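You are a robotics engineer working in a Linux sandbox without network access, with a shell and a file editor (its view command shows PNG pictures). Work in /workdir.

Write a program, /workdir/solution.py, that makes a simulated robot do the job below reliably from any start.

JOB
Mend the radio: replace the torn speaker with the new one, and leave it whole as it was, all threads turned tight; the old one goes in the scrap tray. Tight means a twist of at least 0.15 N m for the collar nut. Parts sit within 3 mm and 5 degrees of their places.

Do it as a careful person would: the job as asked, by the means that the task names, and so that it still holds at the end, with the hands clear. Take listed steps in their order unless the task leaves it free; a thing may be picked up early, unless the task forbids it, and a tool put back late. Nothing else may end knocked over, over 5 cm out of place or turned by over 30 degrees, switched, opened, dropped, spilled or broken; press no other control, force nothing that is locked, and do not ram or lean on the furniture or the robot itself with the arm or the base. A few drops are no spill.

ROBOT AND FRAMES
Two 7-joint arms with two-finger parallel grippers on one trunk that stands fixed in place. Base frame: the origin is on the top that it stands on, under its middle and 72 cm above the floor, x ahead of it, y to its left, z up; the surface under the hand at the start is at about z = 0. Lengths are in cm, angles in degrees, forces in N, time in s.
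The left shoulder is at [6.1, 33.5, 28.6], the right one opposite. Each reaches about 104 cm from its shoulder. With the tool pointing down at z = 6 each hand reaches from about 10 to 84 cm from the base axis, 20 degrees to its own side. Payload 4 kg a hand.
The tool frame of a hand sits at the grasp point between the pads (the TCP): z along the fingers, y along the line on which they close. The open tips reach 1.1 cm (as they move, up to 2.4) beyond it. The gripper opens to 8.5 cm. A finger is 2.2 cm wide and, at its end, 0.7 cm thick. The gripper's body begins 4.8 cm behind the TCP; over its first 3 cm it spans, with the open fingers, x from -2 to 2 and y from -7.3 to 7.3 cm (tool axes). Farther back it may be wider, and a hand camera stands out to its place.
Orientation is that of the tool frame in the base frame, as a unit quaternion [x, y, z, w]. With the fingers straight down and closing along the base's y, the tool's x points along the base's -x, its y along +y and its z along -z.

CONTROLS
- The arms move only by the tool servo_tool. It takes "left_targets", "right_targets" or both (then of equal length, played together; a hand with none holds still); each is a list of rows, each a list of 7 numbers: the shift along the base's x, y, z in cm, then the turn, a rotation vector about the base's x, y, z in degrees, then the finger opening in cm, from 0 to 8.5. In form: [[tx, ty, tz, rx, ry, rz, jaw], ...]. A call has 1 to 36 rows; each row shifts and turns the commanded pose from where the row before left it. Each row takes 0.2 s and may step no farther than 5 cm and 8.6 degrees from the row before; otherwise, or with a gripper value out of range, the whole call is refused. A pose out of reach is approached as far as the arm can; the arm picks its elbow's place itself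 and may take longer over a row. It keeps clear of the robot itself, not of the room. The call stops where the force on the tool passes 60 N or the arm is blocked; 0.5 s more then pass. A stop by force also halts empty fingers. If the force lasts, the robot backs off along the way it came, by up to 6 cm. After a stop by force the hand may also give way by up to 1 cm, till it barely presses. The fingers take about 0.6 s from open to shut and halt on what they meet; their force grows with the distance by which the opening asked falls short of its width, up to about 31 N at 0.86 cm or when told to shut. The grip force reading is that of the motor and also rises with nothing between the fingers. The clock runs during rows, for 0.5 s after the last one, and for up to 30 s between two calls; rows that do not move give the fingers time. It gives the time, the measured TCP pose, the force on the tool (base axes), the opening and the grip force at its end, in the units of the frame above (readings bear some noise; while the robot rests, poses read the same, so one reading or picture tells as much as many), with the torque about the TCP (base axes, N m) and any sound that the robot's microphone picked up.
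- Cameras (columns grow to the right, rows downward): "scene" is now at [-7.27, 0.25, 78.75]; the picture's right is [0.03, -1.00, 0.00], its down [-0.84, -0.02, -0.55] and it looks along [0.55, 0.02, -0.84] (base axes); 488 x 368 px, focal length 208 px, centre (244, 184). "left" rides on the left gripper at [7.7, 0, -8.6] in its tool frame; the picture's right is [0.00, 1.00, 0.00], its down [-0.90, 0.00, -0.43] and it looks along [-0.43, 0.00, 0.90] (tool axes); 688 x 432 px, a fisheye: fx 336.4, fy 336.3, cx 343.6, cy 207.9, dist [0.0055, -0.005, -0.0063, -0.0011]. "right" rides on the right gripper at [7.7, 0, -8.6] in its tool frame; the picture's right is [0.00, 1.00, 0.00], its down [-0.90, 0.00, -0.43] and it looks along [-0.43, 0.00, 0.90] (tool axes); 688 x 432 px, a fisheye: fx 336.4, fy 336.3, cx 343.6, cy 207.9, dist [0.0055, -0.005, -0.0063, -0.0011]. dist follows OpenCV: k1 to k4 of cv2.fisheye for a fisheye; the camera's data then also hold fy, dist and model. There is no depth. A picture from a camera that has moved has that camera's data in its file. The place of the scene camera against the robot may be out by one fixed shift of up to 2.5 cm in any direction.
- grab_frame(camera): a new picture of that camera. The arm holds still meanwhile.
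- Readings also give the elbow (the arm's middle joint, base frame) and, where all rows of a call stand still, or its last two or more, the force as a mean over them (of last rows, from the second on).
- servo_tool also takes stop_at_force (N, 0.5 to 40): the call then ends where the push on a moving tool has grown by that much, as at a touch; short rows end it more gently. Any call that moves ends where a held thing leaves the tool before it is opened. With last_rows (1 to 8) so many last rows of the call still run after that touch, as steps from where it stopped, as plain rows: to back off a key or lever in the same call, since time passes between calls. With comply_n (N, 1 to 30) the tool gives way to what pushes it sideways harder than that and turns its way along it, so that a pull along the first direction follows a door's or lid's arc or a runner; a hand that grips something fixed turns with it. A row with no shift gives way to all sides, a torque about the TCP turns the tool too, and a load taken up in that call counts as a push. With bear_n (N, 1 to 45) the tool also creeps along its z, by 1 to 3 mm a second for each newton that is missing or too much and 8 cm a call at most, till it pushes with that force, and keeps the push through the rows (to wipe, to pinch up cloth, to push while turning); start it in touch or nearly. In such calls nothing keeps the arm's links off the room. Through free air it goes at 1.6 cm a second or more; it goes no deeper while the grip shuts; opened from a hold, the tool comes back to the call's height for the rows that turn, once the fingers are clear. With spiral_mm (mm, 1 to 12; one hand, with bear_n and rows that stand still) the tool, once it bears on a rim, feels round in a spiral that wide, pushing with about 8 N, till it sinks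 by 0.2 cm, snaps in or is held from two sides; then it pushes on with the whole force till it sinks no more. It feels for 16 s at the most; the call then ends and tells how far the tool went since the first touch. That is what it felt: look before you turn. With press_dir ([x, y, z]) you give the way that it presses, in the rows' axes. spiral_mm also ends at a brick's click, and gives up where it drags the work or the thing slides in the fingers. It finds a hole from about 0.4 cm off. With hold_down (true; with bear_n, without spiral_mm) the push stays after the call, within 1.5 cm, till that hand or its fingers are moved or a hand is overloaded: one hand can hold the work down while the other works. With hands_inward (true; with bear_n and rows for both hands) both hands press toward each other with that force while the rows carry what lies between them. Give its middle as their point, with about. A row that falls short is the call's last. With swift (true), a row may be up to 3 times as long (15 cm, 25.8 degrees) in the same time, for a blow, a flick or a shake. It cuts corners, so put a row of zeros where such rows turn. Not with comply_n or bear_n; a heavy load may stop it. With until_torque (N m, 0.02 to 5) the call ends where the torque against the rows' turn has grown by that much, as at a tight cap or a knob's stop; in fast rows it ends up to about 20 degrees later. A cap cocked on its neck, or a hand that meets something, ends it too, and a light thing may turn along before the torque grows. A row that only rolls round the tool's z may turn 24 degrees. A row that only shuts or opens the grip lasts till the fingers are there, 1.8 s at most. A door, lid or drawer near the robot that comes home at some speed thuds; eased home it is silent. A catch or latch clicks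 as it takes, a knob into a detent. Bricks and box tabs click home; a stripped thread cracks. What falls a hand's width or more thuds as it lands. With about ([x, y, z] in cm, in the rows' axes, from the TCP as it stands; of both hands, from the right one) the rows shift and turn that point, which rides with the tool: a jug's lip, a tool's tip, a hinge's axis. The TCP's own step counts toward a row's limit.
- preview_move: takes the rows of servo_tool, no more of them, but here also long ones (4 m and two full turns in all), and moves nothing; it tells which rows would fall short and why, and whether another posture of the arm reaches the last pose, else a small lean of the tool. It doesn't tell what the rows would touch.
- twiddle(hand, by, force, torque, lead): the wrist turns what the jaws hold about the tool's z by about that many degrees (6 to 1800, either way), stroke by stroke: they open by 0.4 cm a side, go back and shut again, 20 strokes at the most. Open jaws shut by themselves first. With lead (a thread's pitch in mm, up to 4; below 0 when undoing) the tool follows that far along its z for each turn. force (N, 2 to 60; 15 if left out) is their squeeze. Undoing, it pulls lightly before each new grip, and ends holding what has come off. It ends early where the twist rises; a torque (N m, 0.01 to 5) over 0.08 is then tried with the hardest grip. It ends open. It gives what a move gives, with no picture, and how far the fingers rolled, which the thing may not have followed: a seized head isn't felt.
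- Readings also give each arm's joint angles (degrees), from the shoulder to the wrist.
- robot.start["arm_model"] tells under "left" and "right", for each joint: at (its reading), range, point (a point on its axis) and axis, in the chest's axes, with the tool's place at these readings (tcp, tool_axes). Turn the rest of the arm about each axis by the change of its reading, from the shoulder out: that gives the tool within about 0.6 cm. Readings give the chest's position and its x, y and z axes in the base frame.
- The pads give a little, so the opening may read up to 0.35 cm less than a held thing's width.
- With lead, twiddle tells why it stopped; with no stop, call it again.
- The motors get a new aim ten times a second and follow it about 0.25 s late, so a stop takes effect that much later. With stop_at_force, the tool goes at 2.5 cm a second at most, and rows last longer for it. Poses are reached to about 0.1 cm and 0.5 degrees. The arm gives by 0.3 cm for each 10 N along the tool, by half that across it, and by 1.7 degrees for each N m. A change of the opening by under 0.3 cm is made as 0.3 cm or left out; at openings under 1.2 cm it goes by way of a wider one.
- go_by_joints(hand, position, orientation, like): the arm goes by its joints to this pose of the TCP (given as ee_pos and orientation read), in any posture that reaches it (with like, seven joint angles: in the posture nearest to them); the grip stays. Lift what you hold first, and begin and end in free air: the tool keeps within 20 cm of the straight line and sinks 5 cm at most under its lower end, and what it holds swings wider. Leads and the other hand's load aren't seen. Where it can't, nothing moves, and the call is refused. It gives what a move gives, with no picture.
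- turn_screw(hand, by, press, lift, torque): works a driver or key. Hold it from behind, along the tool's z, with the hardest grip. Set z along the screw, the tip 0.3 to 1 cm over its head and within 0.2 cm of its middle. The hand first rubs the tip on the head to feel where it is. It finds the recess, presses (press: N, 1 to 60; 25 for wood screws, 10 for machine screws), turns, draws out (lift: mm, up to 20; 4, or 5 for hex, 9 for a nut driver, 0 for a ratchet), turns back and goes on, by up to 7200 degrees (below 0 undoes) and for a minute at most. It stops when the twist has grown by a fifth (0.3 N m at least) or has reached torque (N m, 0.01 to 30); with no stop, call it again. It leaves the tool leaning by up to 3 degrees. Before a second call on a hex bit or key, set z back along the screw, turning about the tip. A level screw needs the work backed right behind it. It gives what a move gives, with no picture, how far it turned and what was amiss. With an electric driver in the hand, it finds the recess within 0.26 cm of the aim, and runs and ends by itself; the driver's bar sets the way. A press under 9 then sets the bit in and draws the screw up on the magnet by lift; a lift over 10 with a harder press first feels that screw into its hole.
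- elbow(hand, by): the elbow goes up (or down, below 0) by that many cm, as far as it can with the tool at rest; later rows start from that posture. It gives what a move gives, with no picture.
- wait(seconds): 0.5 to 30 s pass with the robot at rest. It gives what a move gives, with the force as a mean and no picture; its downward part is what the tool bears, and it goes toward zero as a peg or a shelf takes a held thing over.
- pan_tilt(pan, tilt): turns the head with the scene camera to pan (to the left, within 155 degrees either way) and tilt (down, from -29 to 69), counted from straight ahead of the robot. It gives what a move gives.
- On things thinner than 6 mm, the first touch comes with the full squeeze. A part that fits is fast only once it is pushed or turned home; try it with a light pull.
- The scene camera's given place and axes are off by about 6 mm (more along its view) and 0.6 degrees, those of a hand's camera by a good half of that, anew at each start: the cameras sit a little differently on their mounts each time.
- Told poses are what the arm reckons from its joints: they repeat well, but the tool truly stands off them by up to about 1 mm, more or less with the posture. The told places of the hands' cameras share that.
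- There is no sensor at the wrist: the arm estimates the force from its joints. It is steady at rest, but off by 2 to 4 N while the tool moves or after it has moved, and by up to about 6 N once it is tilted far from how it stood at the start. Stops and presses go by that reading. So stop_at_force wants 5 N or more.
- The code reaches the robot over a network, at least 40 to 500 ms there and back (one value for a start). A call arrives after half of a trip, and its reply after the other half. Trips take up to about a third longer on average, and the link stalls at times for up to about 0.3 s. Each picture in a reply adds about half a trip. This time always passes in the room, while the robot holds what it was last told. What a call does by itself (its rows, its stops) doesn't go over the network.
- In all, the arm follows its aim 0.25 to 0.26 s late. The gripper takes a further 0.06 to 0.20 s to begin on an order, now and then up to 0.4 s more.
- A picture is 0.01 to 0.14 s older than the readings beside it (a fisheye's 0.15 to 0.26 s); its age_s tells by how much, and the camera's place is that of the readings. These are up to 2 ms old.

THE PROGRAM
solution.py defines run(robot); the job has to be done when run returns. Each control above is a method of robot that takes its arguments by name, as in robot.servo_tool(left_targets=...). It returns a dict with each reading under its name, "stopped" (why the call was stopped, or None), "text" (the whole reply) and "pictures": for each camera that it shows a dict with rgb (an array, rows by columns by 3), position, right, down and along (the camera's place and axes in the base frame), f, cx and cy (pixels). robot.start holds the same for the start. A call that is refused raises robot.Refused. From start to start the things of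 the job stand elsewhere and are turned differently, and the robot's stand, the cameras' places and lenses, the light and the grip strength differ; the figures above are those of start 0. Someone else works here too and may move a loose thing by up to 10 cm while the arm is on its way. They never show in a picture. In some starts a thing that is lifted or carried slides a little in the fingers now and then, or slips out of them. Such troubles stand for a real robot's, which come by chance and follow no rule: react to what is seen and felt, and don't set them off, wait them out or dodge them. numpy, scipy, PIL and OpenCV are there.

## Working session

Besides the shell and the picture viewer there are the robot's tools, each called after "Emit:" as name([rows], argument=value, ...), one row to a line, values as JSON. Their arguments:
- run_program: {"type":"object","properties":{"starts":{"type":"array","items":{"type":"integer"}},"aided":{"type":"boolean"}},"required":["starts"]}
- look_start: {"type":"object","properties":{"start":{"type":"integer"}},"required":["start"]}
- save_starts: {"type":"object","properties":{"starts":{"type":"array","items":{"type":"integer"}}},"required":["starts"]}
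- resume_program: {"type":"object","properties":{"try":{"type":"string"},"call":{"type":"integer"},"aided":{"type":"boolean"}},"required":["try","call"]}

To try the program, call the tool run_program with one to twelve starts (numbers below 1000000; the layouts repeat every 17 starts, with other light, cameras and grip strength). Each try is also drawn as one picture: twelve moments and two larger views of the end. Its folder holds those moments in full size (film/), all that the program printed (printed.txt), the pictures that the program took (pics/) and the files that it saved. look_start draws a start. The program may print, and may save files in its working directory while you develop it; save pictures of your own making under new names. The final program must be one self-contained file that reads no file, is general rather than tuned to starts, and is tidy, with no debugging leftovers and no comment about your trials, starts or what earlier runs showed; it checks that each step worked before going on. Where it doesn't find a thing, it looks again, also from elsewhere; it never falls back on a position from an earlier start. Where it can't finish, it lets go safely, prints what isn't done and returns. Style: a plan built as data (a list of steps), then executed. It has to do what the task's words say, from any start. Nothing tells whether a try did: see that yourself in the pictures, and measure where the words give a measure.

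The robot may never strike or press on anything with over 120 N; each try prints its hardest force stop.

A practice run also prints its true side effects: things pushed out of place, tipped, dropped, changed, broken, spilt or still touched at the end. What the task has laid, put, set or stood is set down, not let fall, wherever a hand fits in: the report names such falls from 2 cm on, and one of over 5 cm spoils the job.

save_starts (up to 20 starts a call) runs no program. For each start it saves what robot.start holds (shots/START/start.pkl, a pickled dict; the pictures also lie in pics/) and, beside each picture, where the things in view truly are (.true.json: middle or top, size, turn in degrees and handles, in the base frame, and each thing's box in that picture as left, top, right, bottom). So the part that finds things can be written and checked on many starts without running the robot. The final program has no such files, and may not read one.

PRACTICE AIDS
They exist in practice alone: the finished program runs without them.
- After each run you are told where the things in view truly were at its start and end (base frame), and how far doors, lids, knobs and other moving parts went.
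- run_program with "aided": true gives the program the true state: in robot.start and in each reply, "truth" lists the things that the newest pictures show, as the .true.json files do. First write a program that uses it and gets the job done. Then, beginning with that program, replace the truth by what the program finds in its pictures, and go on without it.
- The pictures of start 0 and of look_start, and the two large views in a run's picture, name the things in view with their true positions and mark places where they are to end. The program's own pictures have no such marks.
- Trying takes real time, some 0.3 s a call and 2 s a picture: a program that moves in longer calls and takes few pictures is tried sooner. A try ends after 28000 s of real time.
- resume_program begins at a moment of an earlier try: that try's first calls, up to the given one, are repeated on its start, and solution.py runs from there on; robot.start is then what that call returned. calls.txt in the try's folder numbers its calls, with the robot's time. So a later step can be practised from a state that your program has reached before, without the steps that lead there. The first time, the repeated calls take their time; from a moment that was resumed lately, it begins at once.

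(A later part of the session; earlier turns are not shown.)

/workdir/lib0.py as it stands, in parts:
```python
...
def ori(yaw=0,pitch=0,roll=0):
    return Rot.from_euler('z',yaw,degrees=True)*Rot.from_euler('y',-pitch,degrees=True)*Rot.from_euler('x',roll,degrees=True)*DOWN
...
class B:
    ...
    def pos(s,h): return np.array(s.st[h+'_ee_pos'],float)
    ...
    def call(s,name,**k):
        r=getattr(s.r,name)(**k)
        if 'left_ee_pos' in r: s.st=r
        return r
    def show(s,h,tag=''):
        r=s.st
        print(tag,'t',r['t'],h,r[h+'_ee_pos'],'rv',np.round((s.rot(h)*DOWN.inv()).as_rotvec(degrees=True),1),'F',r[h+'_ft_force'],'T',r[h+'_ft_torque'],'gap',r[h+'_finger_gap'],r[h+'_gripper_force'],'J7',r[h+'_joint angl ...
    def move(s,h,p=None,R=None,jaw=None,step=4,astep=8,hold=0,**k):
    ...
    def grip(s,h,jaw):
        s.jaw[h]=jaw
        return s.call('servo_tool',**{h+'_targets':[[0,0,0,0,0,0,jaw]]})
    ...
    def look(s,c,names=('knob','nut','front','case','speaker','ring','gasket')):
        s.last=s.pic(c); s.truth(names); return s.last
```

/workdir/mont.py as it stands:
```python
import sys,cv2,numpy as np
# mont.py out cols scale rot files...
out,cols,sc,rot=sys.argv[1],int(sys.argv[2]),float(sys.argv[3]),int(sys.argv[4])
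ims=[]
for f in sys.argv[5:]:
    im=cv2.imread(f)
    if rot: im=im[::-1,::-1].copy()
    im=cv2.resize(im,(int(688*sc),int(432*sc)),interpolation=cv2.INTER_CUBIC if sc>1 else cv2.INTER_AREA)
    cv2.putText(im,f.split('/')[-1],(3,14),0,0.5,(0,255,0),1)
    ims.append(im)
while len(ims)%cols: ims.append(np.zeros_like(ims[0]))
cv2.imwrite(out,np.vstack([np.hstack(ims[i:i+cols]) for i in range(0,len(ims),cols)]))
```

Emit:
resume_program(try="005_start0", call=62, aided=true)

```text
start 0: the program ran to its end; ended at 347 s after 24 calls; force stops 0; side effects: rd front is still touched; rd nut is still touched; picture: runs/007_start0/film.png
truly, at the start (base frame, cm): new speaker middle [40.8, 31.8, 2.7], turned -94.0 degrees; radio front middle [42.0, 17.0, 6.5], turned -90.0 degrees; collar nut middle [39.4, 11.4, 6.8], turned -90.0 degrees; radio knob middle [39.4, 11.4, 8.6], turned -90.0 degrees; collar nut middle [44.6, 11.4, 6.8], turned -90.0 degrees; radio knob middle [44.6, 11.4, 8.6], turned -90.0 degrees; scrap tray top [46.5, -13.0, 1.6], turned -90.0 degrees; scrap tray middle [46.5, -13.0, 2.6], turned -90.0 degrees; glue tube middle [63.0, 45.0, 4.2], turned -90.0 degrees; radio leaflet middle [66.5, 12.2, 13.3], turned -91.0 degrees; paste jar middle [63.0, 54.0, 3.6], turned -90.0 degrees; radio case middle [42.4, 17.0, 5.1], turned -90.0 degrees; supplies mat middle [68.0, 49.5, 0.6], turned -90.0 degrees; flux bottle middle [73.5, 42.7, 4.7], turned -90.0 degrees; solder tube middle [73.5, 49.5, 4.7], turned -90.0 degrees; contact spray can middle [73.5, 56.3, 6.2], turned -90.0 degrees
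truly, at the end (base frame, cm): new speaker middle [40.8, 31.8, 2.6], turned -94.0 degrees; radio front middle [42.2, 16.9, 6.5], turned -90.0 degrees; collar nut middle [39.5, 11.2, 10.7], turned 15.0 degrees; radio knob middle [30.0, 0.0, 2.1], turned -90.0 degrees; collar nut middle [44.7, 11.2, 6.8], turned -90.0 degrees; radio knob middle [36.0, -1.0, 2.1], turned -90.0 degrees; scrap tray top [46.5, -13.0, 1.6], turned -90.0 degrees; radio case middle [42.5, 16.9, 5.1], turned -90.0 degrees; teal work mat middle [38.0, 17.0, 0.6], turned -90.0 degrees; radio leaflet middle [66.5, 12.2, 13.3], turned -91.0 degrees; scrap tray middle [46.5, -13.0, 2.6], turned -90.0 degrees; flux bottle middle [73.5, 42.7, 4.7], turned -90.0 degrees; supplies mat middle [68.0, 49.5, 0.6], turned -90.0 degrees; solder tube middle [73.5, 49.5, 4.7], turned -90.0 degrees
 right [39.55, 11.22, 9.44] rv [  0.2   0.  -60.3] F [0.3, 0.2, -0.9] T [-0.03, 0.12, 0.01] gap 3.64 0.1 J7 67.6 stop  
turn t 317.2 right [39.52, 11.25, 9.52] rv [ 0.1 -0.1 60.1] F [-0.9, 1.2, -0.4] T [-0.09, -0.08, -0.08] gap 2.52 30.6 J7 143.9 stop  
pull t 318.2 right [39.52, 11.25, 9.52] rv [ 0.  -0.1 59.8] F [0.1, 2.5, -7.9] T [-0.04, -0.09, -0.05] gap 2.52 30.5 J7 143.9 stop  
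back t 321.1 right [39.54, 11.28, 9.49] rv [  0.2   0.2 -60. ] F [0.3, 0.9, -1.5] T [-0.02, 0.1, -0.01] gap 3.64 0.0 J7 68.4 stop  
turn t 323.5 right [39.54, 11.27, 9.52] rv [ 0.   0.1 60.3] F [-2.5, 0.3, 0.5] T [0.2, -0.07, -0.08] gap 2.52 31.3 J7 144.5 stop  
pull t 324.7 right [39.54, 11.27, 9.52] rv [ 0.   0.1 60.3] F [-0.4, 1.9, -7.7] T [0.26, -0.06, -0.07] gap 2.52 30.5 J7 144.4 stop  
back t 327.5 right [39.5, 11.27, 9.57] rv [  0.2   0.1 -59.9] F [1.4, 0.4, -0.8] T [0.05, 0.27, 0.02] gap 3.64 0.1 J7 68.5 stop  
turn t 330.2 right [39.54, 11.25, 9.6] rv [ 0.  -0.1 60.3] F [-1.8, 1.2, -0.5] T [-0.02, 0.07, -0.08] gap 2.52 30.5 J7 144.3 stop  
pull t 331.2 right [39.54, 11.26, 9.6] rv [ 0.  -0.1 60.2] F [0.0, 3.1, -9.6] T [0.04, 0.02, -0.03] gap 2.52 31.0 J7 144.3 stop  
back t 334.0 right [39.55, 11.26, 9.65] rv [  0.2  -0.1 -60. ] F [0.6, 0.0, -0.8] T [0.1, 0.06, -0.21] gap 3.64 0.1 J7 68.5 stop  
turn t 336.8 right [39.56, 11.29, 9.62] rv [-0.1  0.  60.3] F [-0.4, 1.6, 0.2] T [-0.19, 0.14, -0.14] gap 2.52 31.3 J7 144.5 stop  
pull t 337.8 right [39.56, 11.29, 9.62] rv [ 0.   0.  60.3] F [1.0, 3.4, -8.1] T [-0.12, 0.11, -0.1] gap 2.52 30.5 J7 144.6 stop  
back t 340.6 right [39.56, 11.27, 9.65] rv [  0.    0.1 -59.8] F [-0.5, 1.0, 0.1] T [-0.11, -0.13, -0.23] gap 3.64 0.1 J7 68.8 stop  
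turn t 343.4 right [39.57, 11.3, 9.72] rv [-0.1  0.2 60.3] F [-1.5, 0.4, -1.0] T [0.04, 0.07, -0.13] gap 2.52 31.3 J7 144.7 stop  
pull t 344.4 right [39.56, 11.24, 10.07] rv [ 0.   0.1 60.1] F [0.4, -0.2, -1.0] T [0.07, 0.11, -0.21] gap 2.52 30.9 J7 144.8 stop  
      collar nut [39.5, 11.2, 7.8] [2.6, 2.6, 1.2] yaw 15.0 tilt 0 [7.2, 8.4] 
      collar nut [44.7, 11.2, 6.8] [2.6, 2.6, 1.2] yaw -90.0 tilt 0 [6.2, 7.4] 
 t 346.4 right [39.58, 11.27, 13.02] rv [ 0.   0.1 60.2] F [-0.4, 1.7, -1.8] T [-0.16, -0.09, -0.1] gap 2.52 31.3 J7 146.2 stop  
      collar nut [39.5, 11.3, 10.7] [2.6, 2.6, 1.2] yaw 15.0 tilt 0 [10.1, 11.3] 
      collar nut [44.7, 11.2, 6.8] [2.6, 2.6, 1.2] yaw -90.0 tilt 0 [6.2, 7.4] 
      radio case [42.5, 16.9, 5.1] [18.0, 11.3, 7.8] yaw -90.0 tilt 0 [1.2, 9.0]
```

```bash
cd /workdir; d=$(ls -d runs/* | tail -1); echo $d; tail -2 $d/calls.txt; python3 mont.py m1.png 2 1 1 $(ls $d/pics/*.png | tail -2)
```

```text
runs/007_start0
85 346.4 s servo_tool
86 346.4 s grab_frame
```

View /workdir/m1.png

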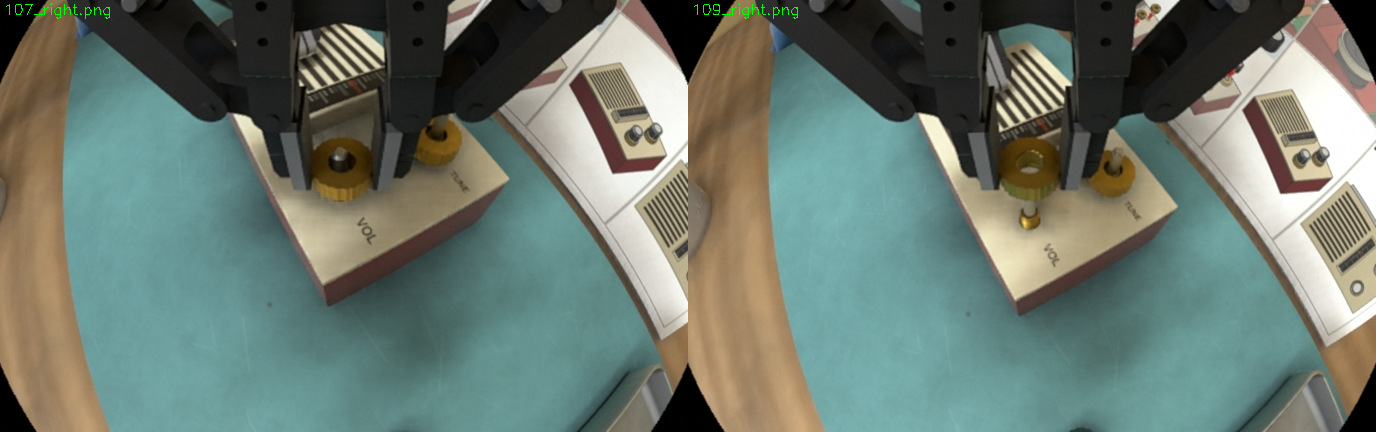

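```bash
cd /workdir; cat > e6.py <<'E'
import time
def run(robot):
    t0=time.time()
    b=B(robot); b.jaw['left']=0; b.jaw['right']=0
    L,R='left','right'; h=R
    b.move(h,[39.5,11.3,15],ori(0))
    b.move(h,[30,8,15]); b.move(h,[30,8,4.2])
    b.move(h,[30,8,3.3],step=0.15,stop_at_force=6); b.show(h,'set')
    b.grip(h,4); b.move(h,[30,8,14]); b.look(h,('nut',))
    b.move(h,[44.7,11.25,14],ori(0),jaw=3.6)
    b.move(h,[44.7,11.25,8.85],ori(0)); b.show(h)
    r=robot.preview_move(right_targets=[[0,0,0,0,0,-20,3.6]]*14); print(r['text'])
    r=robot.preview_move(right_targets=[[0,0,0,0,0,10,3.6]]*14); print(r['text'])
    b.grip(h,0)
    for i in range(4):
        b.call('servo_tool',right_targets=[[0,0,0,0,0,4,0]]); b.show(h,'break')
    b.call('servo_tool',right_targets=[[0,0,0,0,0,0,3.6]]+[[0,0,0,0,0,-22,3.6]]*8); b.show(h,'back')
    b.look(h,('nut',))
    n=10
    for i in range(12):
        b.call('servo_tool',right_targets=[[0,0,0,0,0,0,0]]+[[0,0,0.1/15,0,0,24,0]]*n); b.show(h,'turn')
        b.jaw[h]=0; p=b.pos(h)
        if i>=7:
            b.call('servo_tool',right_targets=[[0,0,0.2,0,0,0,0]]*2); b.show(h,'pull')
            if b.pos(h)[2]-p[2]>0.25: break
            b.call('servo_tool',right_targets=[[0,0,-0.4,0,0,0,0]])
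        b.call('servo_tool',right_targets=[[0,0,0,0,0,0,3.6]]+[[0,0,0,0,0,-24,3.6]]*n); b.show(h,'back')
    b.look(h,('nut','case'))
    b.move(h,b.pos(h)*[1,1,0]+[0,0,14],step=0.7,jaw=0,stop_at_force=8); b.show(h)
    b.move(h,[42,1,14],ori(0))
    b.move(h,[42,1,4.2])
    b.move(h,[42,1,3.3],step=0.15,stop_at_force=6); b.show(h,'set')
    b.grip(h,4); b.move(h,[42,1,14]); b.look(h,('nut',))
    b.move(L,b.pos(L)+[0,3,5]); b.move(L,[40,40,22],ori(0))
    b.move(h,[44,14,15]); b.look(h)
    print('real',time.time()-t0)
E
cat lib0.py e6.py > solution.py
```

```text
(no output)
```

Emit:
resume_program(try="007_start0", call=86, aided=true)

```text
start 0: the program ran to its end; ended at 479 s after 55 calls; force stops 0; side effects: none; picture: runs/008_start0/film.png
truly, at the start (base frame, cm): new speaker middle [40.8, 31.8, 2.7], turned -94.0 degrees; radio front middle [42.0, 17.0, 6.5], turned -90.0 degrees; collar nut middle [39.4, 11.4, 6.8], turned -90.0 degrees; radio knob middle [39.4, 11.4, 8.6], turned -90.0 degrees; collar nut middle [44.6, 11.4, 6.8], turned -90.0 degrees; radio knob middle [44.6, 11.4, 8.6], turned -90.0 degrees; scrap tray top [46.5, -13.0, 1.6], turned -90.0 degrees; scrap tray middle [46.5, -13.0, 2.6], turned -90.0 degrees; glue tube middle [63.0, 45.0, 4.2], turned -90.0 degrees; radio leaflet middle [66.5, 12.2, 13.3], turned -91.0 degrees; paste jar middle [63.0, 54.0, 3.6], turned -90.0 degrees; radio case middle [42.4, 17.0, 5.1], turned -90.0 degrees; supplies mat middle [68.0, 49.5, 0.6], turned -90.0 degrees; flux bottle middle [73.5, 42.7, 4.7], turned -90.0 degrees; solder tube middle [73.5, 49.5, 4.7], turned -90.0 degrees; contact spray can middle [73.5, 56.3, 6.2], turned -90.0 degrees
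truly, at the end (base frame, cm): new speaker middle [40.8, 31.8, 2.7], turned -94.0 degrees; radio front middle [42.1, 16.9, 6.5], turned -90.0 degrees; collar nut middle [30.0, 8.0, 1.8], turned -46.0 degrees; radio knob middle [30.0, 0.0, 2.2], turned -90.0 degrees; collar nut middle [41.9, 0.9, 1.8], turned 74.0 degrees; radio knob middle [36.0, -1.0, 2.2], turned -90.0 degrees; scrap tray top [46.5, -13.0, 1.6], turned -90.0 degrees; radio case middle [42.5, 16.9, 5.1], turned -90.0 degrees; teal work mat middle [38.0, 17.0, 0.6], turned -90.0 degrees; radio leaflet middle [66.5, 12.2, 13.3], turned -91.0 degrees; glue tube middle [63.0, 45.0, 4.2], turned -90.0 degrees; scrap tray middle [46.5, -13.0, 2.6], turned -90.0 degrees; paste jar middle [63.0, 54.0, 3.6], turned -90.0 degrees; supplies mat middle [68.0, 49.5, 0.6], turned -90.0 degrees; flux bottle middle [73.5, 42.7, 4.7], turned -90.0 degrees; solder tube middle [73.5, 49.5, 4.7], turned -90.0 degrees
 stop  
back t 424.4 right [44.69, 11.25, 9.56] rv [  -0.2   -0.2 -160. ] F [0.2, -0.1, -0.2] T [0.13, -0.04, 0.07] gap 3.64 0.0 J7 7.3 stop  
turn t 428.4 right [44.72, 11.23, 9.67] rv [ 0.4 -0.2 79.9] F [-0.4, 1.1, -1.6] T [0.06, 0.21, 0.0] gap 2.52 30.7 J7 169.8 stop  
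pull t 429.5 right [44.72, 11.23, 9.67] rv [ 0.4 -0.2 79.8] F [1.4, 2.6, -8.6] T [0.09, 0.14, 0.03] gap 2.52 30.4 J7 169.8 stop  
back t 434.3 right [44.63, 11.28, 9.73] rv [   0.     0.2 -160.5] F [-0.8, -0.1, 0.0] T [0.16, -0.14, 0.01] gap 3.64 0.1 J7 6.8 stop  
turn t 438.7 right [44.72, 11.2, 9.78] rv [ 0.1 -0.1 79.8] F [-0.2, -0.1, -1.6] T [0.16, 0.18, -0.06] gap 2.52 31.0 J7 169.8 stop  
pull t 439.7 right [44.72, 11.2, 9.79] rv [ 0.1 -0.1 79.8] F [1.3, 1.8, -10.4] T [0.19, 0.11, -0.03] gap 2.52 30.7 J7 169.8 stop  
back t 444.7 right [44.64, 11.25, 9.82] rv [  -0.2   -0.2 -160. ] F [1.0, -0.2, -0.4] T [0.12, 0.19, -0.08] gap 3.64 0.0 J7 7.4 stop  
turn t 448.8 right [44.71, 11.23, 9.89] rv [ 0.6  0.  79.9] F [-0.3, 0.4, -0.5] T [0.28, 0.02, -0.07] gap 2.52 31.0 J7 170.2 stop  
pull t 449.8 right [44.7, 11.26, 10.28] rv [ 0.6 -0.1 79.8] F [-0.2, 0.9, -1.7] T [0.07, 0.02, -0.13] gap 2.52 31.0 J7 170.2 stop  
      collar nut [30.0, 8.0, 1.8] [2.6, 2.6, 1.2] yaw -46.0 tilt 0 [1.2, 2.4] 
      collar nut [44.6, 11.3, 7.8] [2.6, 2.6, 1.2] yaw 155.0 tilt 0 [7.2, 8.4] 
      radio case [42.5, 16.9, 5.1] [18.0, 11.3, 7.8] yaw -90.0 tilt 0 [1.2, 9.0] 
 t 452.1 right [44.64, 11.24, 14.02] rv [ 0.6 -0.1 79.8] F [-1.1, -0.1, -0.7] T [0.25, -0.22, -0.15] gap 2.52 30.7 J7 171.5 stop  
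set t 469.3 right [42.13, 1.06, 4.76] rv [-0.1  0.3  0.3] F [0.6, 1.7, 0.3] T [-0.08, 0.04, 0.07] gap 0.0 23.1 J7 84.1 stop stopped in row 29 (right hand): the force on the tool change 
      collar nut [30.0, 8.0, 1.8] [2.6, 2.6, 1.2] yaw -46.0 tilt 0 [1.2, 2.4] 
      collar nut [41.9, 0.9, 1.8] [2.6, 2.6, 1.2] yaw 74.0 tilt 0 [1.2, 2.4] 
      new speaker [40.8, 31.8, 2.7] [5.0, 5.0, 2.9] yaw -94.0 tilt 0 [1.2, 4.1] 
      radio front [42.1, 16.9, 6.5] [18.0, 10.6, 2.2] yaw -90.0 tilt 0 [5.4, 7.6] 
      collar nut [30.0, 8.0, 1.8] [2.6, 2.6, 1.2] yaw -46.0 tilt 0 [1.2, 2.4] 
      radio knob [30.0, 0.0, 2.2] [2.3, 2.3, 1.9] yaw -90.0 tilt 0 [1.2, 3.1] 
      collar nut [41.9, 0.9, 1.8] [2.6, 2.6, 1.2] yaw 74.0 tilt 0 [1.2, 2.4] 
      radio knob [36.0, -1.0, 2.2] [2.3, 2.3, 1.9] yaw -90.0 tilt 0 [1.2, 3.1] 
      radio case [42.5, 16.9, 5.1] [18.0, 11.3, 7.8] yaw -90.0 tilt 0 [1.2, 9.0] 
real 330.8403651714325
```

```bash
cd /workdir; d=$(ls -d runs/* | tail -1); echo $d; head -30 $d/printed.txt | cut -c1-300;  tail -2 $d/calls.txt; python3 mont.py m1.png 2 1 1 $(ls $d/pics/*.png | tail -4)
```

```text
runs/008_start0
set t 352.9 right [30.03, 7.98, 4.07] rv [-0.2 -0.1 -0.2] F [-0.2, 1.0, 0.2] T [-0.13, -0.06, -0.06] gap 2.52 30.8 J7 69.1 stop stopped in row 5 (right hand): the force on the tool changed 
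      collar nut [30.0, 8.0, 1.8] [2.6, 2.6, 1.2] yaw -46.0 tilt 0 [1.2, 2.4] 
      collar nut [44.7, 11.2, 6.8] [2.6, 2.6, 1.2] yaw -90.0 tilt 0 [6.2, 7.4] 
 t 357.6 right [44.66, 11.29, 8.87] rv [ 0.  -0.1 -0.2] F [0.2, 0.5, -0.5] T [0.02, 0.08, 0.01] gap 3.64 0.0 J7 95.2 stop  
every row is in reach
right hand would fall short: row 9, 10, 11, 12, 13, 14 (row 9: joint 7 at its end (1 is at the shoulder); short by 0.2 cm and 3.0 degrees; another posture of the arm reaches the last pose)
break t 359.6 right [44.66, 11.27, 8.91] rv [ 0.  -0.1  3.6] F [0.2, -0.3, 0.4] T [-0.04, 0.14, -0.11] gap 2.59 31.1 J7 98.7 stop  
break t 360.4 right [44.67, 11.26, 8.91] rv [ 0.  -0.2  7.6] F [1.0, 0.0, 0.8] T [0.12, 0.21, -0.12] gap 2.56 30.8 J7 102.6 stop  
break t 361.2 right [44.68, 11.26, 8.91] rv [ 0.  -0.2 11.7] F [-0.5, 0.1, -0.4] T [0.03, 0.04, -0.07] gap 2.52 30.8 J7 106.5 stop  
break t 362.0 right [44.7, 11.25, 8.91] rv [ 0.1 -0.2 15.4] F [-0.6, 1.5, -0.6] T [-0.07, 0.0, -0.26] gap 2.52 30.8 J7 110.0 stop  
back t 365.3 right [44.69, 11.38, 8.93] rv [  -0.3   -0.5 -160.4] F [-0.3, 1.2, -1.4] T [-0.18, -0.02, -0.08] gap 3.64 0.0 J7 1.8 stop  
      collar nut [30.0, 8.0, 1.8] [2.6, 2.6, 1.2] yaw -46.0 tilt 0 [1.2, 2.4] 
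      collar nut [44.7, 11.3, 6.8] [2.6, 2.6, 1.2] yaw -89.0 tilt 0 [6.2, 7.4] 
turn t 369.8 right [44.74, 11.28, 8.97] rv [ 0.2 -0.4 79.9] F [2.8, 1.5, -0.7] T [0.27, 0.04, -0.08] gap 2.52 30.9 J7 169.4 stop  
back t 374.0 right [44.67, 11.28, 9.01] rv [  -0.2    0.  -160.3] F [0.1, 0.4, -0.1] T [0.01, 0.01, -0.09] gap 3.64 0.1 J7 6.8 stop  
turn t 378.5 right [44.72, 11.27, 9.07] rv [ 0.4 -0.2 79.9] F [1.8, 3.3, -1.6] T [-0.14, 0.02, -0.06] gap 2.52 30.6 J7 169.5 stop  
back t 382.7 right [44.67, 11.27, 9.05] rv [  -0.2    0.  -160.1] F [0.1, 1.0, -0.8] T [-0.19, 0.0, -0.17] gap 3.64 0.1 J7 7.0 stop  
turn t 386.8 right [44.73, 11.26, 9.14] rv [ 0.4 -0.4 80. ] F [1.4, 2.8, -2.9] T [-0.03, -0.04, -0.11] gap 2.52 29.9 J7 169.5 stop  
back t 390.8 right [44.61, 11.34, 9.22] rv [   0.    -0.5 -160.4] F [0.0, 0.5, 0.3] T [-0.11, 0.11, -0.06] gap 3.64 0.0 J7 6.4 stop  
turn t 395.1 right [44.72, 11.25, 9.29] rv [ 0.4 -0.4 80.1] F [2.1, 1.4, -2.3] T [0.11, 0.13, -0.15] gap 2.52 30.7 J7 169.7 stop  
back t 399.2 right [44.63, 11.28, 9.31] rv [   0.    -0.2 -160.4] F [-0.1, 0.7, -0.6] T [-0.07, -0.06, -0.09] gap 3.64 0.1 J7 6.8 stop  
turn t 403.2 right [44.73, 11.28, 9.34] rv [ 0.4 -0.4 80. ] F [0.4, 2.9, -2.1] T [-0.02, -0.3, -0.09] gap 2.52 30.8 J7 169.7 stop  
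back t 407.5 right [44.61, 11.25, 9.39] rv [   0.    -0.5 -160.2] F [0.0, -0.1, 0.0] T [0.11, -0.1, 0.0] gap 3.64 0.0 J7 6.6 stop  
turn t 411.7 right [44.74, 11.3, 9.47] rv [ 0.4 -0.4 80. ] F [0.4, 1.7, -1.9] T [0.15, -0.33, -0.11] gap 2.52 31.1 J7 169.8 stop  
back t 415.9 right [44.65, 11.28, 9.47] rv [  -0.2    0.  -160.2] F [0.3, 1.0, -0.6] T [-0.11, -0.03, -0.03] gap 3.64 0.1 J7 7.1 stop  
turn t 420.2 right [44.72, 11.27, 9.55] rv [ 0.4 -0.4 79.8] F [0.6, 2.0, -0.9] T [0.17, -0.1, -0.11] gap 2.52 30.4 J7 169.5 stop  
back t 424.4 right [44.69, 11.25, 9.56] rv [  -0.2   -0.2 -160. ] F [0.2, -0.1, -0.2] T [0.13, -0.04, 0.07] gap 3.64 0.0 J7 7.3 stop  
turn t 428.4 right [44.72, 11.23, 9.67] rv [ 0.4 -0.2 79.9] F [-0.4, 1.1, -1.6] T [0.06, 0.21, 0.0] gap 2.52 30.7 J7 169.8 stop  
pull t 429.5 right [44.72, 11.23, 9.67] rv [ 0.4 -0.2 79.8] F [1.4, 2.6, -8.6] T [0.09, 0.14, 0.03] gap 2.52 30.4 J7 169.8 stop  
back t 434.3 right [44.63, 11.28, 9.73] rv [   0.     0.2 -160.5] F [-0.8, -0.1, 0.0] T [0.16, -0.14, 0.01] gap 3.64 0.1 J7 6.8 stop  
140 478.4 s servo_tool
141 478.4 s grab_frame
```

View /workdir/m1.png

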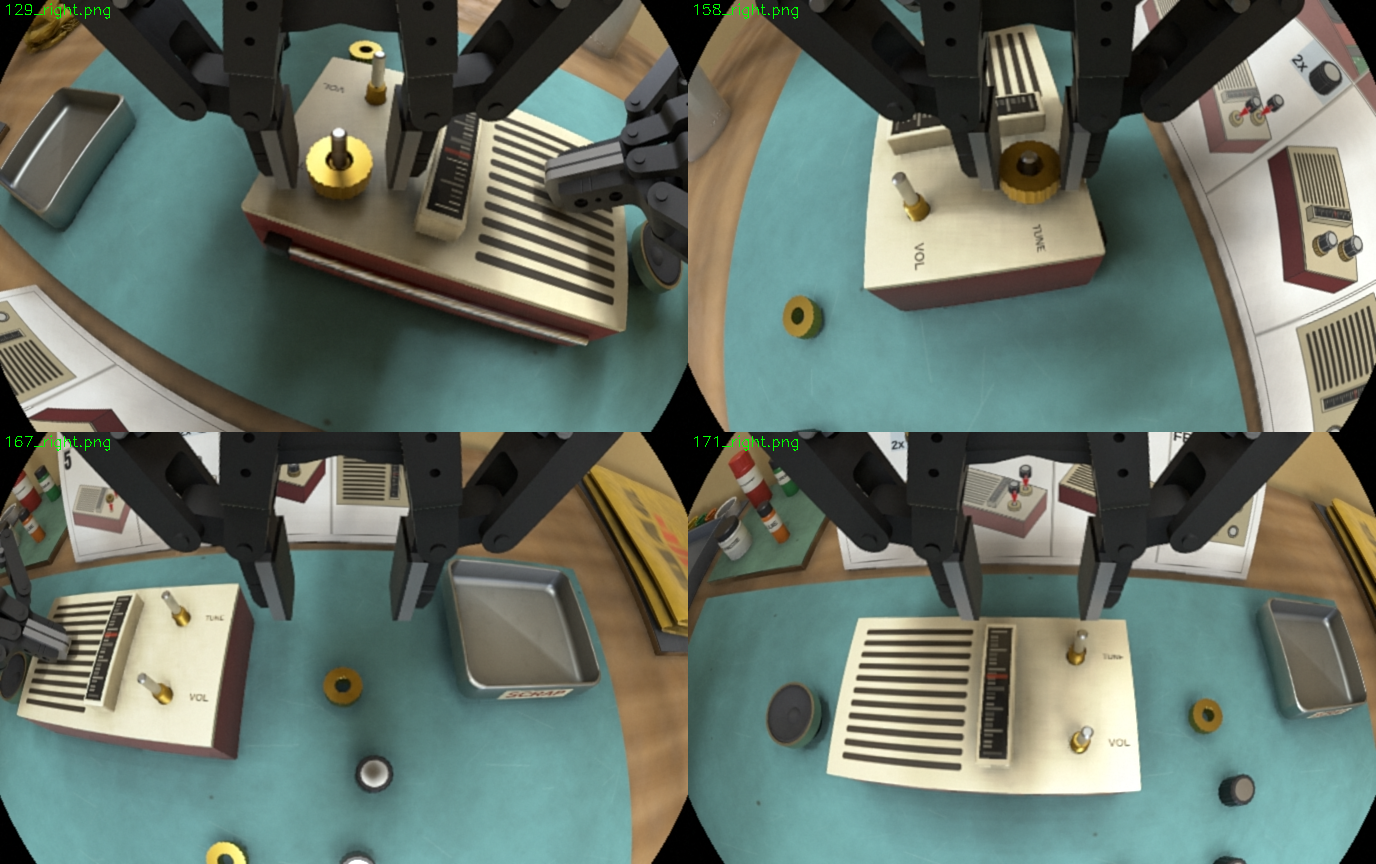

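```bash
cd /workdir; cat > vis0.py <<'E'
import json,cv2,numpy as np
def load(f):
    c=json.load(open(f.replace('.png','.json'))); c['rgb']=cv2.imread(f)[:,:,::-1].copy()
    for k in('position','right','down','along'): c[k]=np.array(c[k],float)
    return c
def proj(c,P):
    d=np.asarray(P,float)-c['position']
    x,y,z=d@c['right'],d@c['down'],d@c['along']
    if c.get('model')=='fisheye':
        r=np.hypot(x,y)+1e-12; th=np.arctan2(r,z); k=c['dist']; t2=th*th
        s=th*(1+t2*(k[0]+t2*(k[1]+t2*(k[2]+t2*k[3]))))/r
        return np.stack([c['cx']+c['f']*x*s,c['cy']+c['fy']*y*s],-1)
    return np.stack([c['cx']+c['f']*x/z,c['cy']+c['f']*y/z],-1)
def top(c,x0,x1,y0,y1,z,ppc=40,grid=True):
    xs=x1-(np.arange(int((x1-x0)*ppc))+0.0)/ppc; ys=y1-(np.arange(int((y1-y0)*ppc))+0.0)/ppc
    X,Y=np.meshgrid(xs,ys,indexing='ij'); uv=proj(c,np.stack([X,Y,np.full_like(X,z)],-1)).astype(np.float32)
    im=cv2.remap(c['rgb'],uv[...,0],uv[...,1],cv2.INTER_CUBIC)[:,:,::-1].copy()
    if grid:
        for x in range(int(np.ceil(x0)),int(x1)+1):
            r=int(round((x1-x)*ppc)); cv2.line(im,(0,r),(8,r),(0,255,0),1); cv2.putText(im,str(x),(10,r+4),0,0.35,(0,255,0),1)
            for y in range(int(np.ceil(y0)),int(y1)+1): cv2.circle(im,(int(round((y1-y)*ppc)),r),1,(0,255,0),-1)
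        for y in range(int(np.ceil(y0)),int(y1)+1):
            q=int(round((y1-y)*ppc)); cv2.putText(im,str(y),(q-6,12),0,0.35,(0,255,0),1)
    return im
E
python3 - <<'E'
from vis0 import *
c=load('runs/008_start0/pics/171_right.png'); print({k:v for k,v in c.items() if k!='rgb'})
a=top(c,35,49,6,28,6.2,36); b=top(c,35,49,6,28,7.6,36)
c=load('runs/002_start0/pics/019_left.png')
a2=top(c,35,49,6,28,6.2,36); b2=top(c,35,49,6,28,7.6,36)
cv2.imwrite('m1.png',np.vstack([np.hstack([a,b]),np.hstack([a2,b2])]))
E
```

```text
{'position': array([36.37, 14.02, 23.72]), 'right': array([-0.0048,  1.    , -0.0016]), 'down': array([0.9038, 0.0051, 0.4279]), 'along': array([ 4.279e-01,  6.000e-04, -9.038e-01]), 'f': 336.4, 'cx': 343.6, 'cy': 207.9, 'fy': 336.3, 'dist': [0.0055, -0.005, -0.0063, -0.0011], 'model': 'fisheye', 'age_s': 0.225}
```

View /workdir/m1.png

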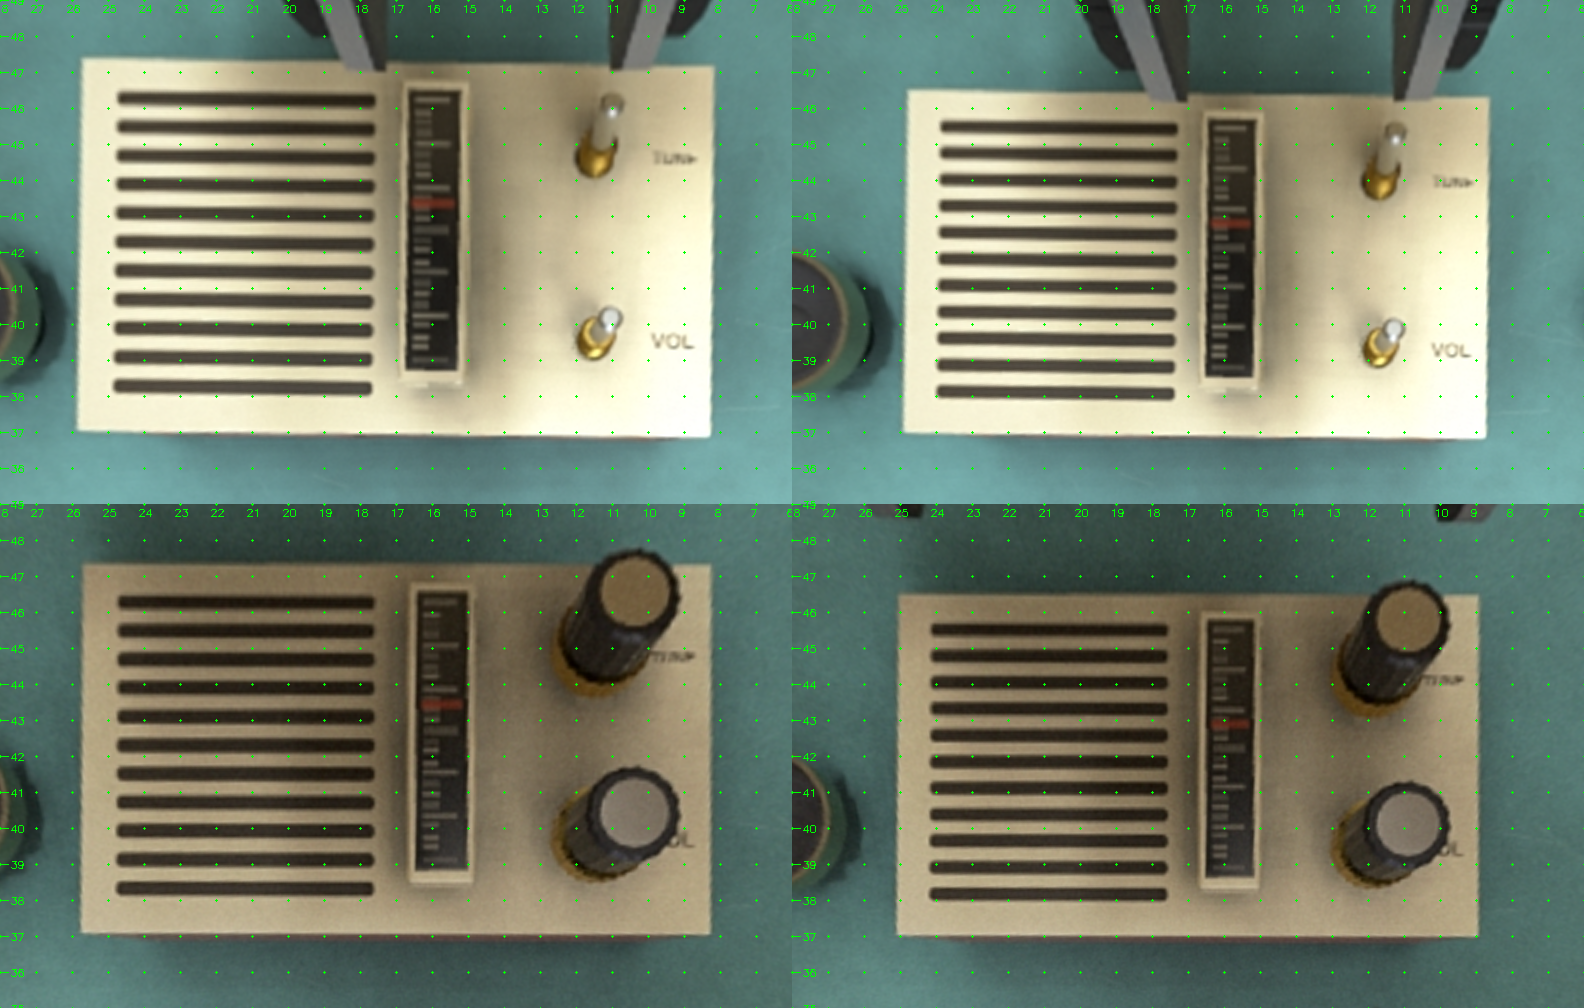

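```bash
cd /workdir; cat > e7.py <<'E'
def run(robot):
    b=B(robot); b.jaw['left']=0; b.jaw['right']=4
    L,R='left','right'; h=R
    b.move(h,[42.1,15.85,12],ori(0),jaw=3.2)
    b.move(h,[42.1,15.85,8.85],ori(0),step=1,stop_at_force=8); b.show(h)
    b.grip(h,0); b.show(h); b.look(h,('front',))
    b.move(h,b.pos(h)+[0,0,0.5],hold=2); b.show(h)
    b.move(h,b.pos(h)+[0,0,1],hold=2); b.show(h); b.look(h,('front','case'))
    b.move(h,b.pos(h)+[0,0,4.5],step=1,hold=2); b.show(h); b.look(h,('front','case'))
    b.move(h,[28.5,21,15]); b.move(h,[28.5,21,5.2]); b.show(h)
    b.move(h,[28.5,21,3.5],step=0.2,stop_at_force=6); b.show(h,'set')
    b.grip(h,3.5); b.move(h,[28.5,21,15],jaw=8.5); b.look(h,('front',))
    b.move(h,[44,17,15]); b.look(h,('',))
    b.move(h,[44,21,11]); b.look(h,())
    b.move(h,[36,21,11],ori(0,20)); b.look(h,())
    b.move(h,[42,17,14],ori(-90)); b.look(h,())
E
cat lib0.py e7.py > solution.py
```

```text
(no output)
```

Emit:
resume_program(try="008_start0", call=141, aided=true)

```text
start 0: the program ran to its end; ended at 493 s after 23 calls; force stops 0; side effects: none; picture: runs/009_start0/film.png
truly, at the start (base frame, cm): new speaker middle [40.8, 31.8, 2.7], turned -94.0 degrees; radio front middle [42.0, 17.0, 6.5], turned -90.0 degrees; collar nut middle [39.4, 11.4, 6.8], turned -90.0 degrees; radio knob middle [39.4, 11.4, 8.6], turned -90.0 degrees; collar nut middle [44.6, 11.4, 6.8], turned -90.0 degrees; radio knob middle [44.6, 11.4, 8.6], turned -90.0 degrees; scrap tray top [46.5, -13.0, 1.6], turned -90.0 degrees; scrap tray middle [46.5, -13.0, 2.6], turned -90.0 degrees; glue tube middle [63.0, 45.0, 4.2], turned -90.0 degrees; radio leaflet middle [66.5, 12.2, 13.3], turned -91.0 degrees; paste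 jar middle [63.0, 54.0, 3.6], turned -90.0 degrees; radio case middle [42.4, 17.0, 5.1], turned -90.0 degrees; supplies mat middle [68.0, 49.5, 0.6], turned -90.0 degrees; flux bottle middle [73.5, 42.7, 4.7], turned -90.0 degrees; solder tube middle [73.5, 49.5, 4.7], turned -90.0 degrees; contact spray can middle [73.5, 56.3, 6.2], turned -90.0 degrees
truly, at the end (base frame, cm): new speaker middle [40.8, 31.8, 2.7], turned -94.0 degrees; speaker ring middle [42.2, 21.0, 5.1], turned -90.0 degrees; radio front middle [28.5, 22.2, 2.3], turned -90.0 degrees; collar nut middle [30.0, 8.0, 1.8], turned -46.0 degrees; radio knob middle [30.0, 0.0, 2.2], turned -90.0 degrees; collar nut middle [42.0, 1.1, 1.8], turned 75.0 degrees; radio knob middle [36.0, -1.0, 2.2], turned -90.0 degrees; torn speaker middle [42.2, 21.0, 3.7], turned -90.0 degrees; scrap tray top [46.5, -13.0, 1.6], turned -90.0 degrees; radio case middle [42.5, 17.0, 5.1], turned -90.0 degrees; teal work mat middle [38.0, 17.0, 0.6], turned -90.0 degrees; radio leaflet middle [66.5, 12.2, 13.3], turned -91.0 degrees; glue tube middle [63.0, 45.0, 4.2], turned -90.0 degrees; scrap tray middle [46.5, -13.0, 2.6], turned -90.0 degrees; supplies mat middle [68.0, 49.5, 0.6], turned -90.0 degrees; flux bottle middle [73.5, 42.7, 4.7], turned -90.0 degrees
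J7 90.5 stop  
 t 473.8 right [42.08, 15.9, 10.26] rv [ 0.1  0.1 -0.1] F [1.1, 0.7, -2.5] T [-0.05, 0.17, -0.21] gap 1.8 31.6 J7 90.9 stop  
      radio front [42.1, 17.1, 8.0] [18.0, 10.6, 2.2] yaw -90.0 tilt 0 [6.8, 9.1] 
      radio case [42.5, 17.0, 5.1] [18.0, 11.3, 7.8] yaw -90.0 tilt 0 [1.2, 9.0] 
 t 476.0 right [42.13, 15.86, 14.82] rv [ 0.1  0.1 -0.1] F [0.4, 1.3, -1.7] T [-0.06, 0.11, -0.18] gap 1.8 30.4 J7 92.7 stop  
      radio front [42.1, 17.1, 12.5] [18.0, 10.6, 2.2] yaw -90.0 tilt 0 [11.4, 13.7] 
      radio case [42.5, 17.0, 5.1] [18.0, 11.3, 7.8] yaw -90.0 tilt 0 [1.2, 9.0] 
 t 478.8 right [28.52, 21.01, 5.14] rv [0.2 0.1 0. ] F [0.4, 0.0, -1.8] T [0.34, -0.02, -0.05] gap 1.8 30.8 J7 72.3 stop  
set t 480.6 right [28.56, 21.0, 4.57] rv [0.2 0.1 0. ] F [0.2, -0.2, -0.3] T [0.23, 0.01, -0.03] gap 1.8 30.5 J7 72.3 stop stopped in row 6 (right hand): the force on the tool changed 
      radio front [28.5, 22.2, 2.3] [18.0, 10.6, 2.2] yaw -90.0 tilt 0 [1.2, 3.4] 
      new speaker [40.8, 31.8, 2.7] [5.0, 5.0, 2.9] yaw -94.0 tilt 0 [1.2, 4.1] 
      speaker ring [42.2, 21.0, 5.1] [5.8, 5.8, 1.0] yaw -90.0 tilt 0 [4.6, 5.6] 
      radio front [28.5, 22.2, 2.3] [18.0, 10.6, 2.2] yaw -90.0 tilt 0 [1.2, 3.4] 
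      collar nut [30.0, 8.0, 1.8] [2.6, 2.6, 1.2] yaw -46.0 tilt 0 [1.2, 2.4] 
      radio knob [30.0, 0.0, 2.2] [2.3, 2.3, 1.9] yaw -90.0 tilt 0 [1.2, 3.1] 
      collar nut [42.0, 1.1, 1.8] [2.6, 2.6, 1.2] yaw 75.0 tilt 0 [1.2, 2.4] 
      radio knob [36.0, -1.0, 2.2] [2.3, 2.3, 1.9] yaw -90.0 tilt 0 [1.2, 3.1] 
      torn speaker [42.2, 21.0, 3.7] [5.0, 5.0, 2.9] yaw -90.0 tilt 0 [2.2, 5.1] 
      scrap tray None [11.4, 10.4] yaw -90.0 tilt None None {'top': [46.5, -13.0, 1.6]}
      radio case [42.5, 17.0, 5.1] [18.0, 11.3, 7.8] yaw -90.0 tilt 0 [1.2, 9.0] 
      teal work mat [38.0, 17.0, 0.6] [80.0, 34.0, 1.2] yaw -90.0 tilt 0 [0.0, 1.2] 
      radio leaflet [66.5, 12.2, 13.3] [42.0, 19.3, 26.5] yaw -91.0 tilt 0 [0.0, 26.5] 
      glue tube [63.0, 45.0, 4.2] [2.0, 2.0, 6.0] yaw -90.0 tilt 0 [1.2, 7.2] 
      paste jar [63.0, 54.0, 3.6] [4.4, 4.4, 4.8] yaw -90.0 tilt 0 [1.2, 6.0] 
      scrap tray [46.5, -13.0, 2.6] [12.0, 11.0, 2.8] yaw -90.0 tilt 0 [1.2, 4.0] 
      blue cloth [27.3, 66.9, 2.1] None yaw None tilt None None {'corners': [[21.8, 57.1, 0.9], [39.1, 67.4, 1.5], [34.6, 75.7, 0.1], [19.8, 68.7, 0.9]], 'top_z': 6.6, 'own_corners': [[34.6, 75.7, 0.1], [23.8, 73.7, 0.1], [21.6, 57.8, 0.1], [39.1, 67.4, 1.5]], 'lies_open': 0.22}
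```

```bash
cd /workdir; d=$(ls -d runs/* | tail -1); echo $d; head -14 $d/printed.txt | cut -c1-300;  tail -2 $d/calls.txt; python3 mont.py m1.png 2 1 1 $(ls $d/pics/*.png | tail -6)
```

```text
runs/009_start0
 t 470.0 right [42.12, 15.88, 8.77] rv [ 0.2  0.1 -0.1] F [-0.2, 0.3, 0.6] T [0.05, 0.01, -0.07] gap 3.24 0.1 J7 90.4 stop  
 t 471.2 right [42.13, 15.81, 8.79] rv [ 0.   0.1 -0.1] F [0.8, -1.3, 0.5] T [-0.13, 0.07, -0.15] gap 1.8 30.9 J7 90.4 stop  
      radio front [42.1, 17.0, 6.5] [18.0, 10.6, 2.2] yaw -90.0 tilt 0 [5.4, 7.6] 
 t 472.6 right [42.08, 15.83, 9.3] rv [ 0.1  0.1 -0.1] F [-0.3, 0.3, -1.5] T [-0.04, 0.0, -0.27] gap 1.8 30.8 J7 90.5 stop  
 t 473.8 right [42.08, 15.9, 10.26] rv [ 0.1  0.1 -0.1] F [1.1, 0.7, -2.5] T [-0.05, 0.17, -0.21] gap 1.8 31.6 J7 90.9 stop  
      radio front [42.1, 17.1, 8.0] [18.0, 10.6, 2.2] yaw -90.0 tilt 0 [6.8, 9.1] 
      radio case [42.5, 17.0, 5.1] [18.0, 11.3, 7.8] yaw -90.0 tilt 0 [1.2, 9.0] 
 t 476.0 right [42.13, 15.86, 14.82] rv [ 0.1  0.1 -0.1] F [0.4, 1.3, -1.7] T [-0.06, 0.11, -0.18] gap 1.8 30.4 J7 92.7 stop  
      radio front [42.1, 17.1, 12.5] [18.0, 10.6, 2.2] yaw -90.0 tilt 0 [11.4, 13.7] 
      radio case [42.5, 17.0, 5.1] [18.0, 11.3, 7.8] yaw -90.0 tilt 0 [1.2, 9.0] 
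 t 478.8 right [28.52, 21.01, 5.14] rv [0.2 0.1 0. ] F [0.4, 0.0, -1.8] T [0.34, -0.02, -0.05] gap 1.8 30.8 J7 72.3 stop  
set t 480.6 right [28.56, 21.0, 4.57] rv [0.2 0.1 0. ] F [0.2, -0.2, -0.3] T [0.23, 0.01, -0.03] gap 1.8 30.5 J7 72.3 stop stopped in row 6 (right hand): the force on the tool changed 
      radio front [28.5, 22.2, 2.3] [18.0, 10.6, 2.2] yaw -90.0 tilt 0 [1.2, 3.4] 
      new speaker [40.8, 31.8, 2.7] [5.0, 5.0, 2.9] yaw -94.0 tilt 0 [1.2, 4.1] 
163 492.6 s servo_tool
164 492.7 s grab_frame
```

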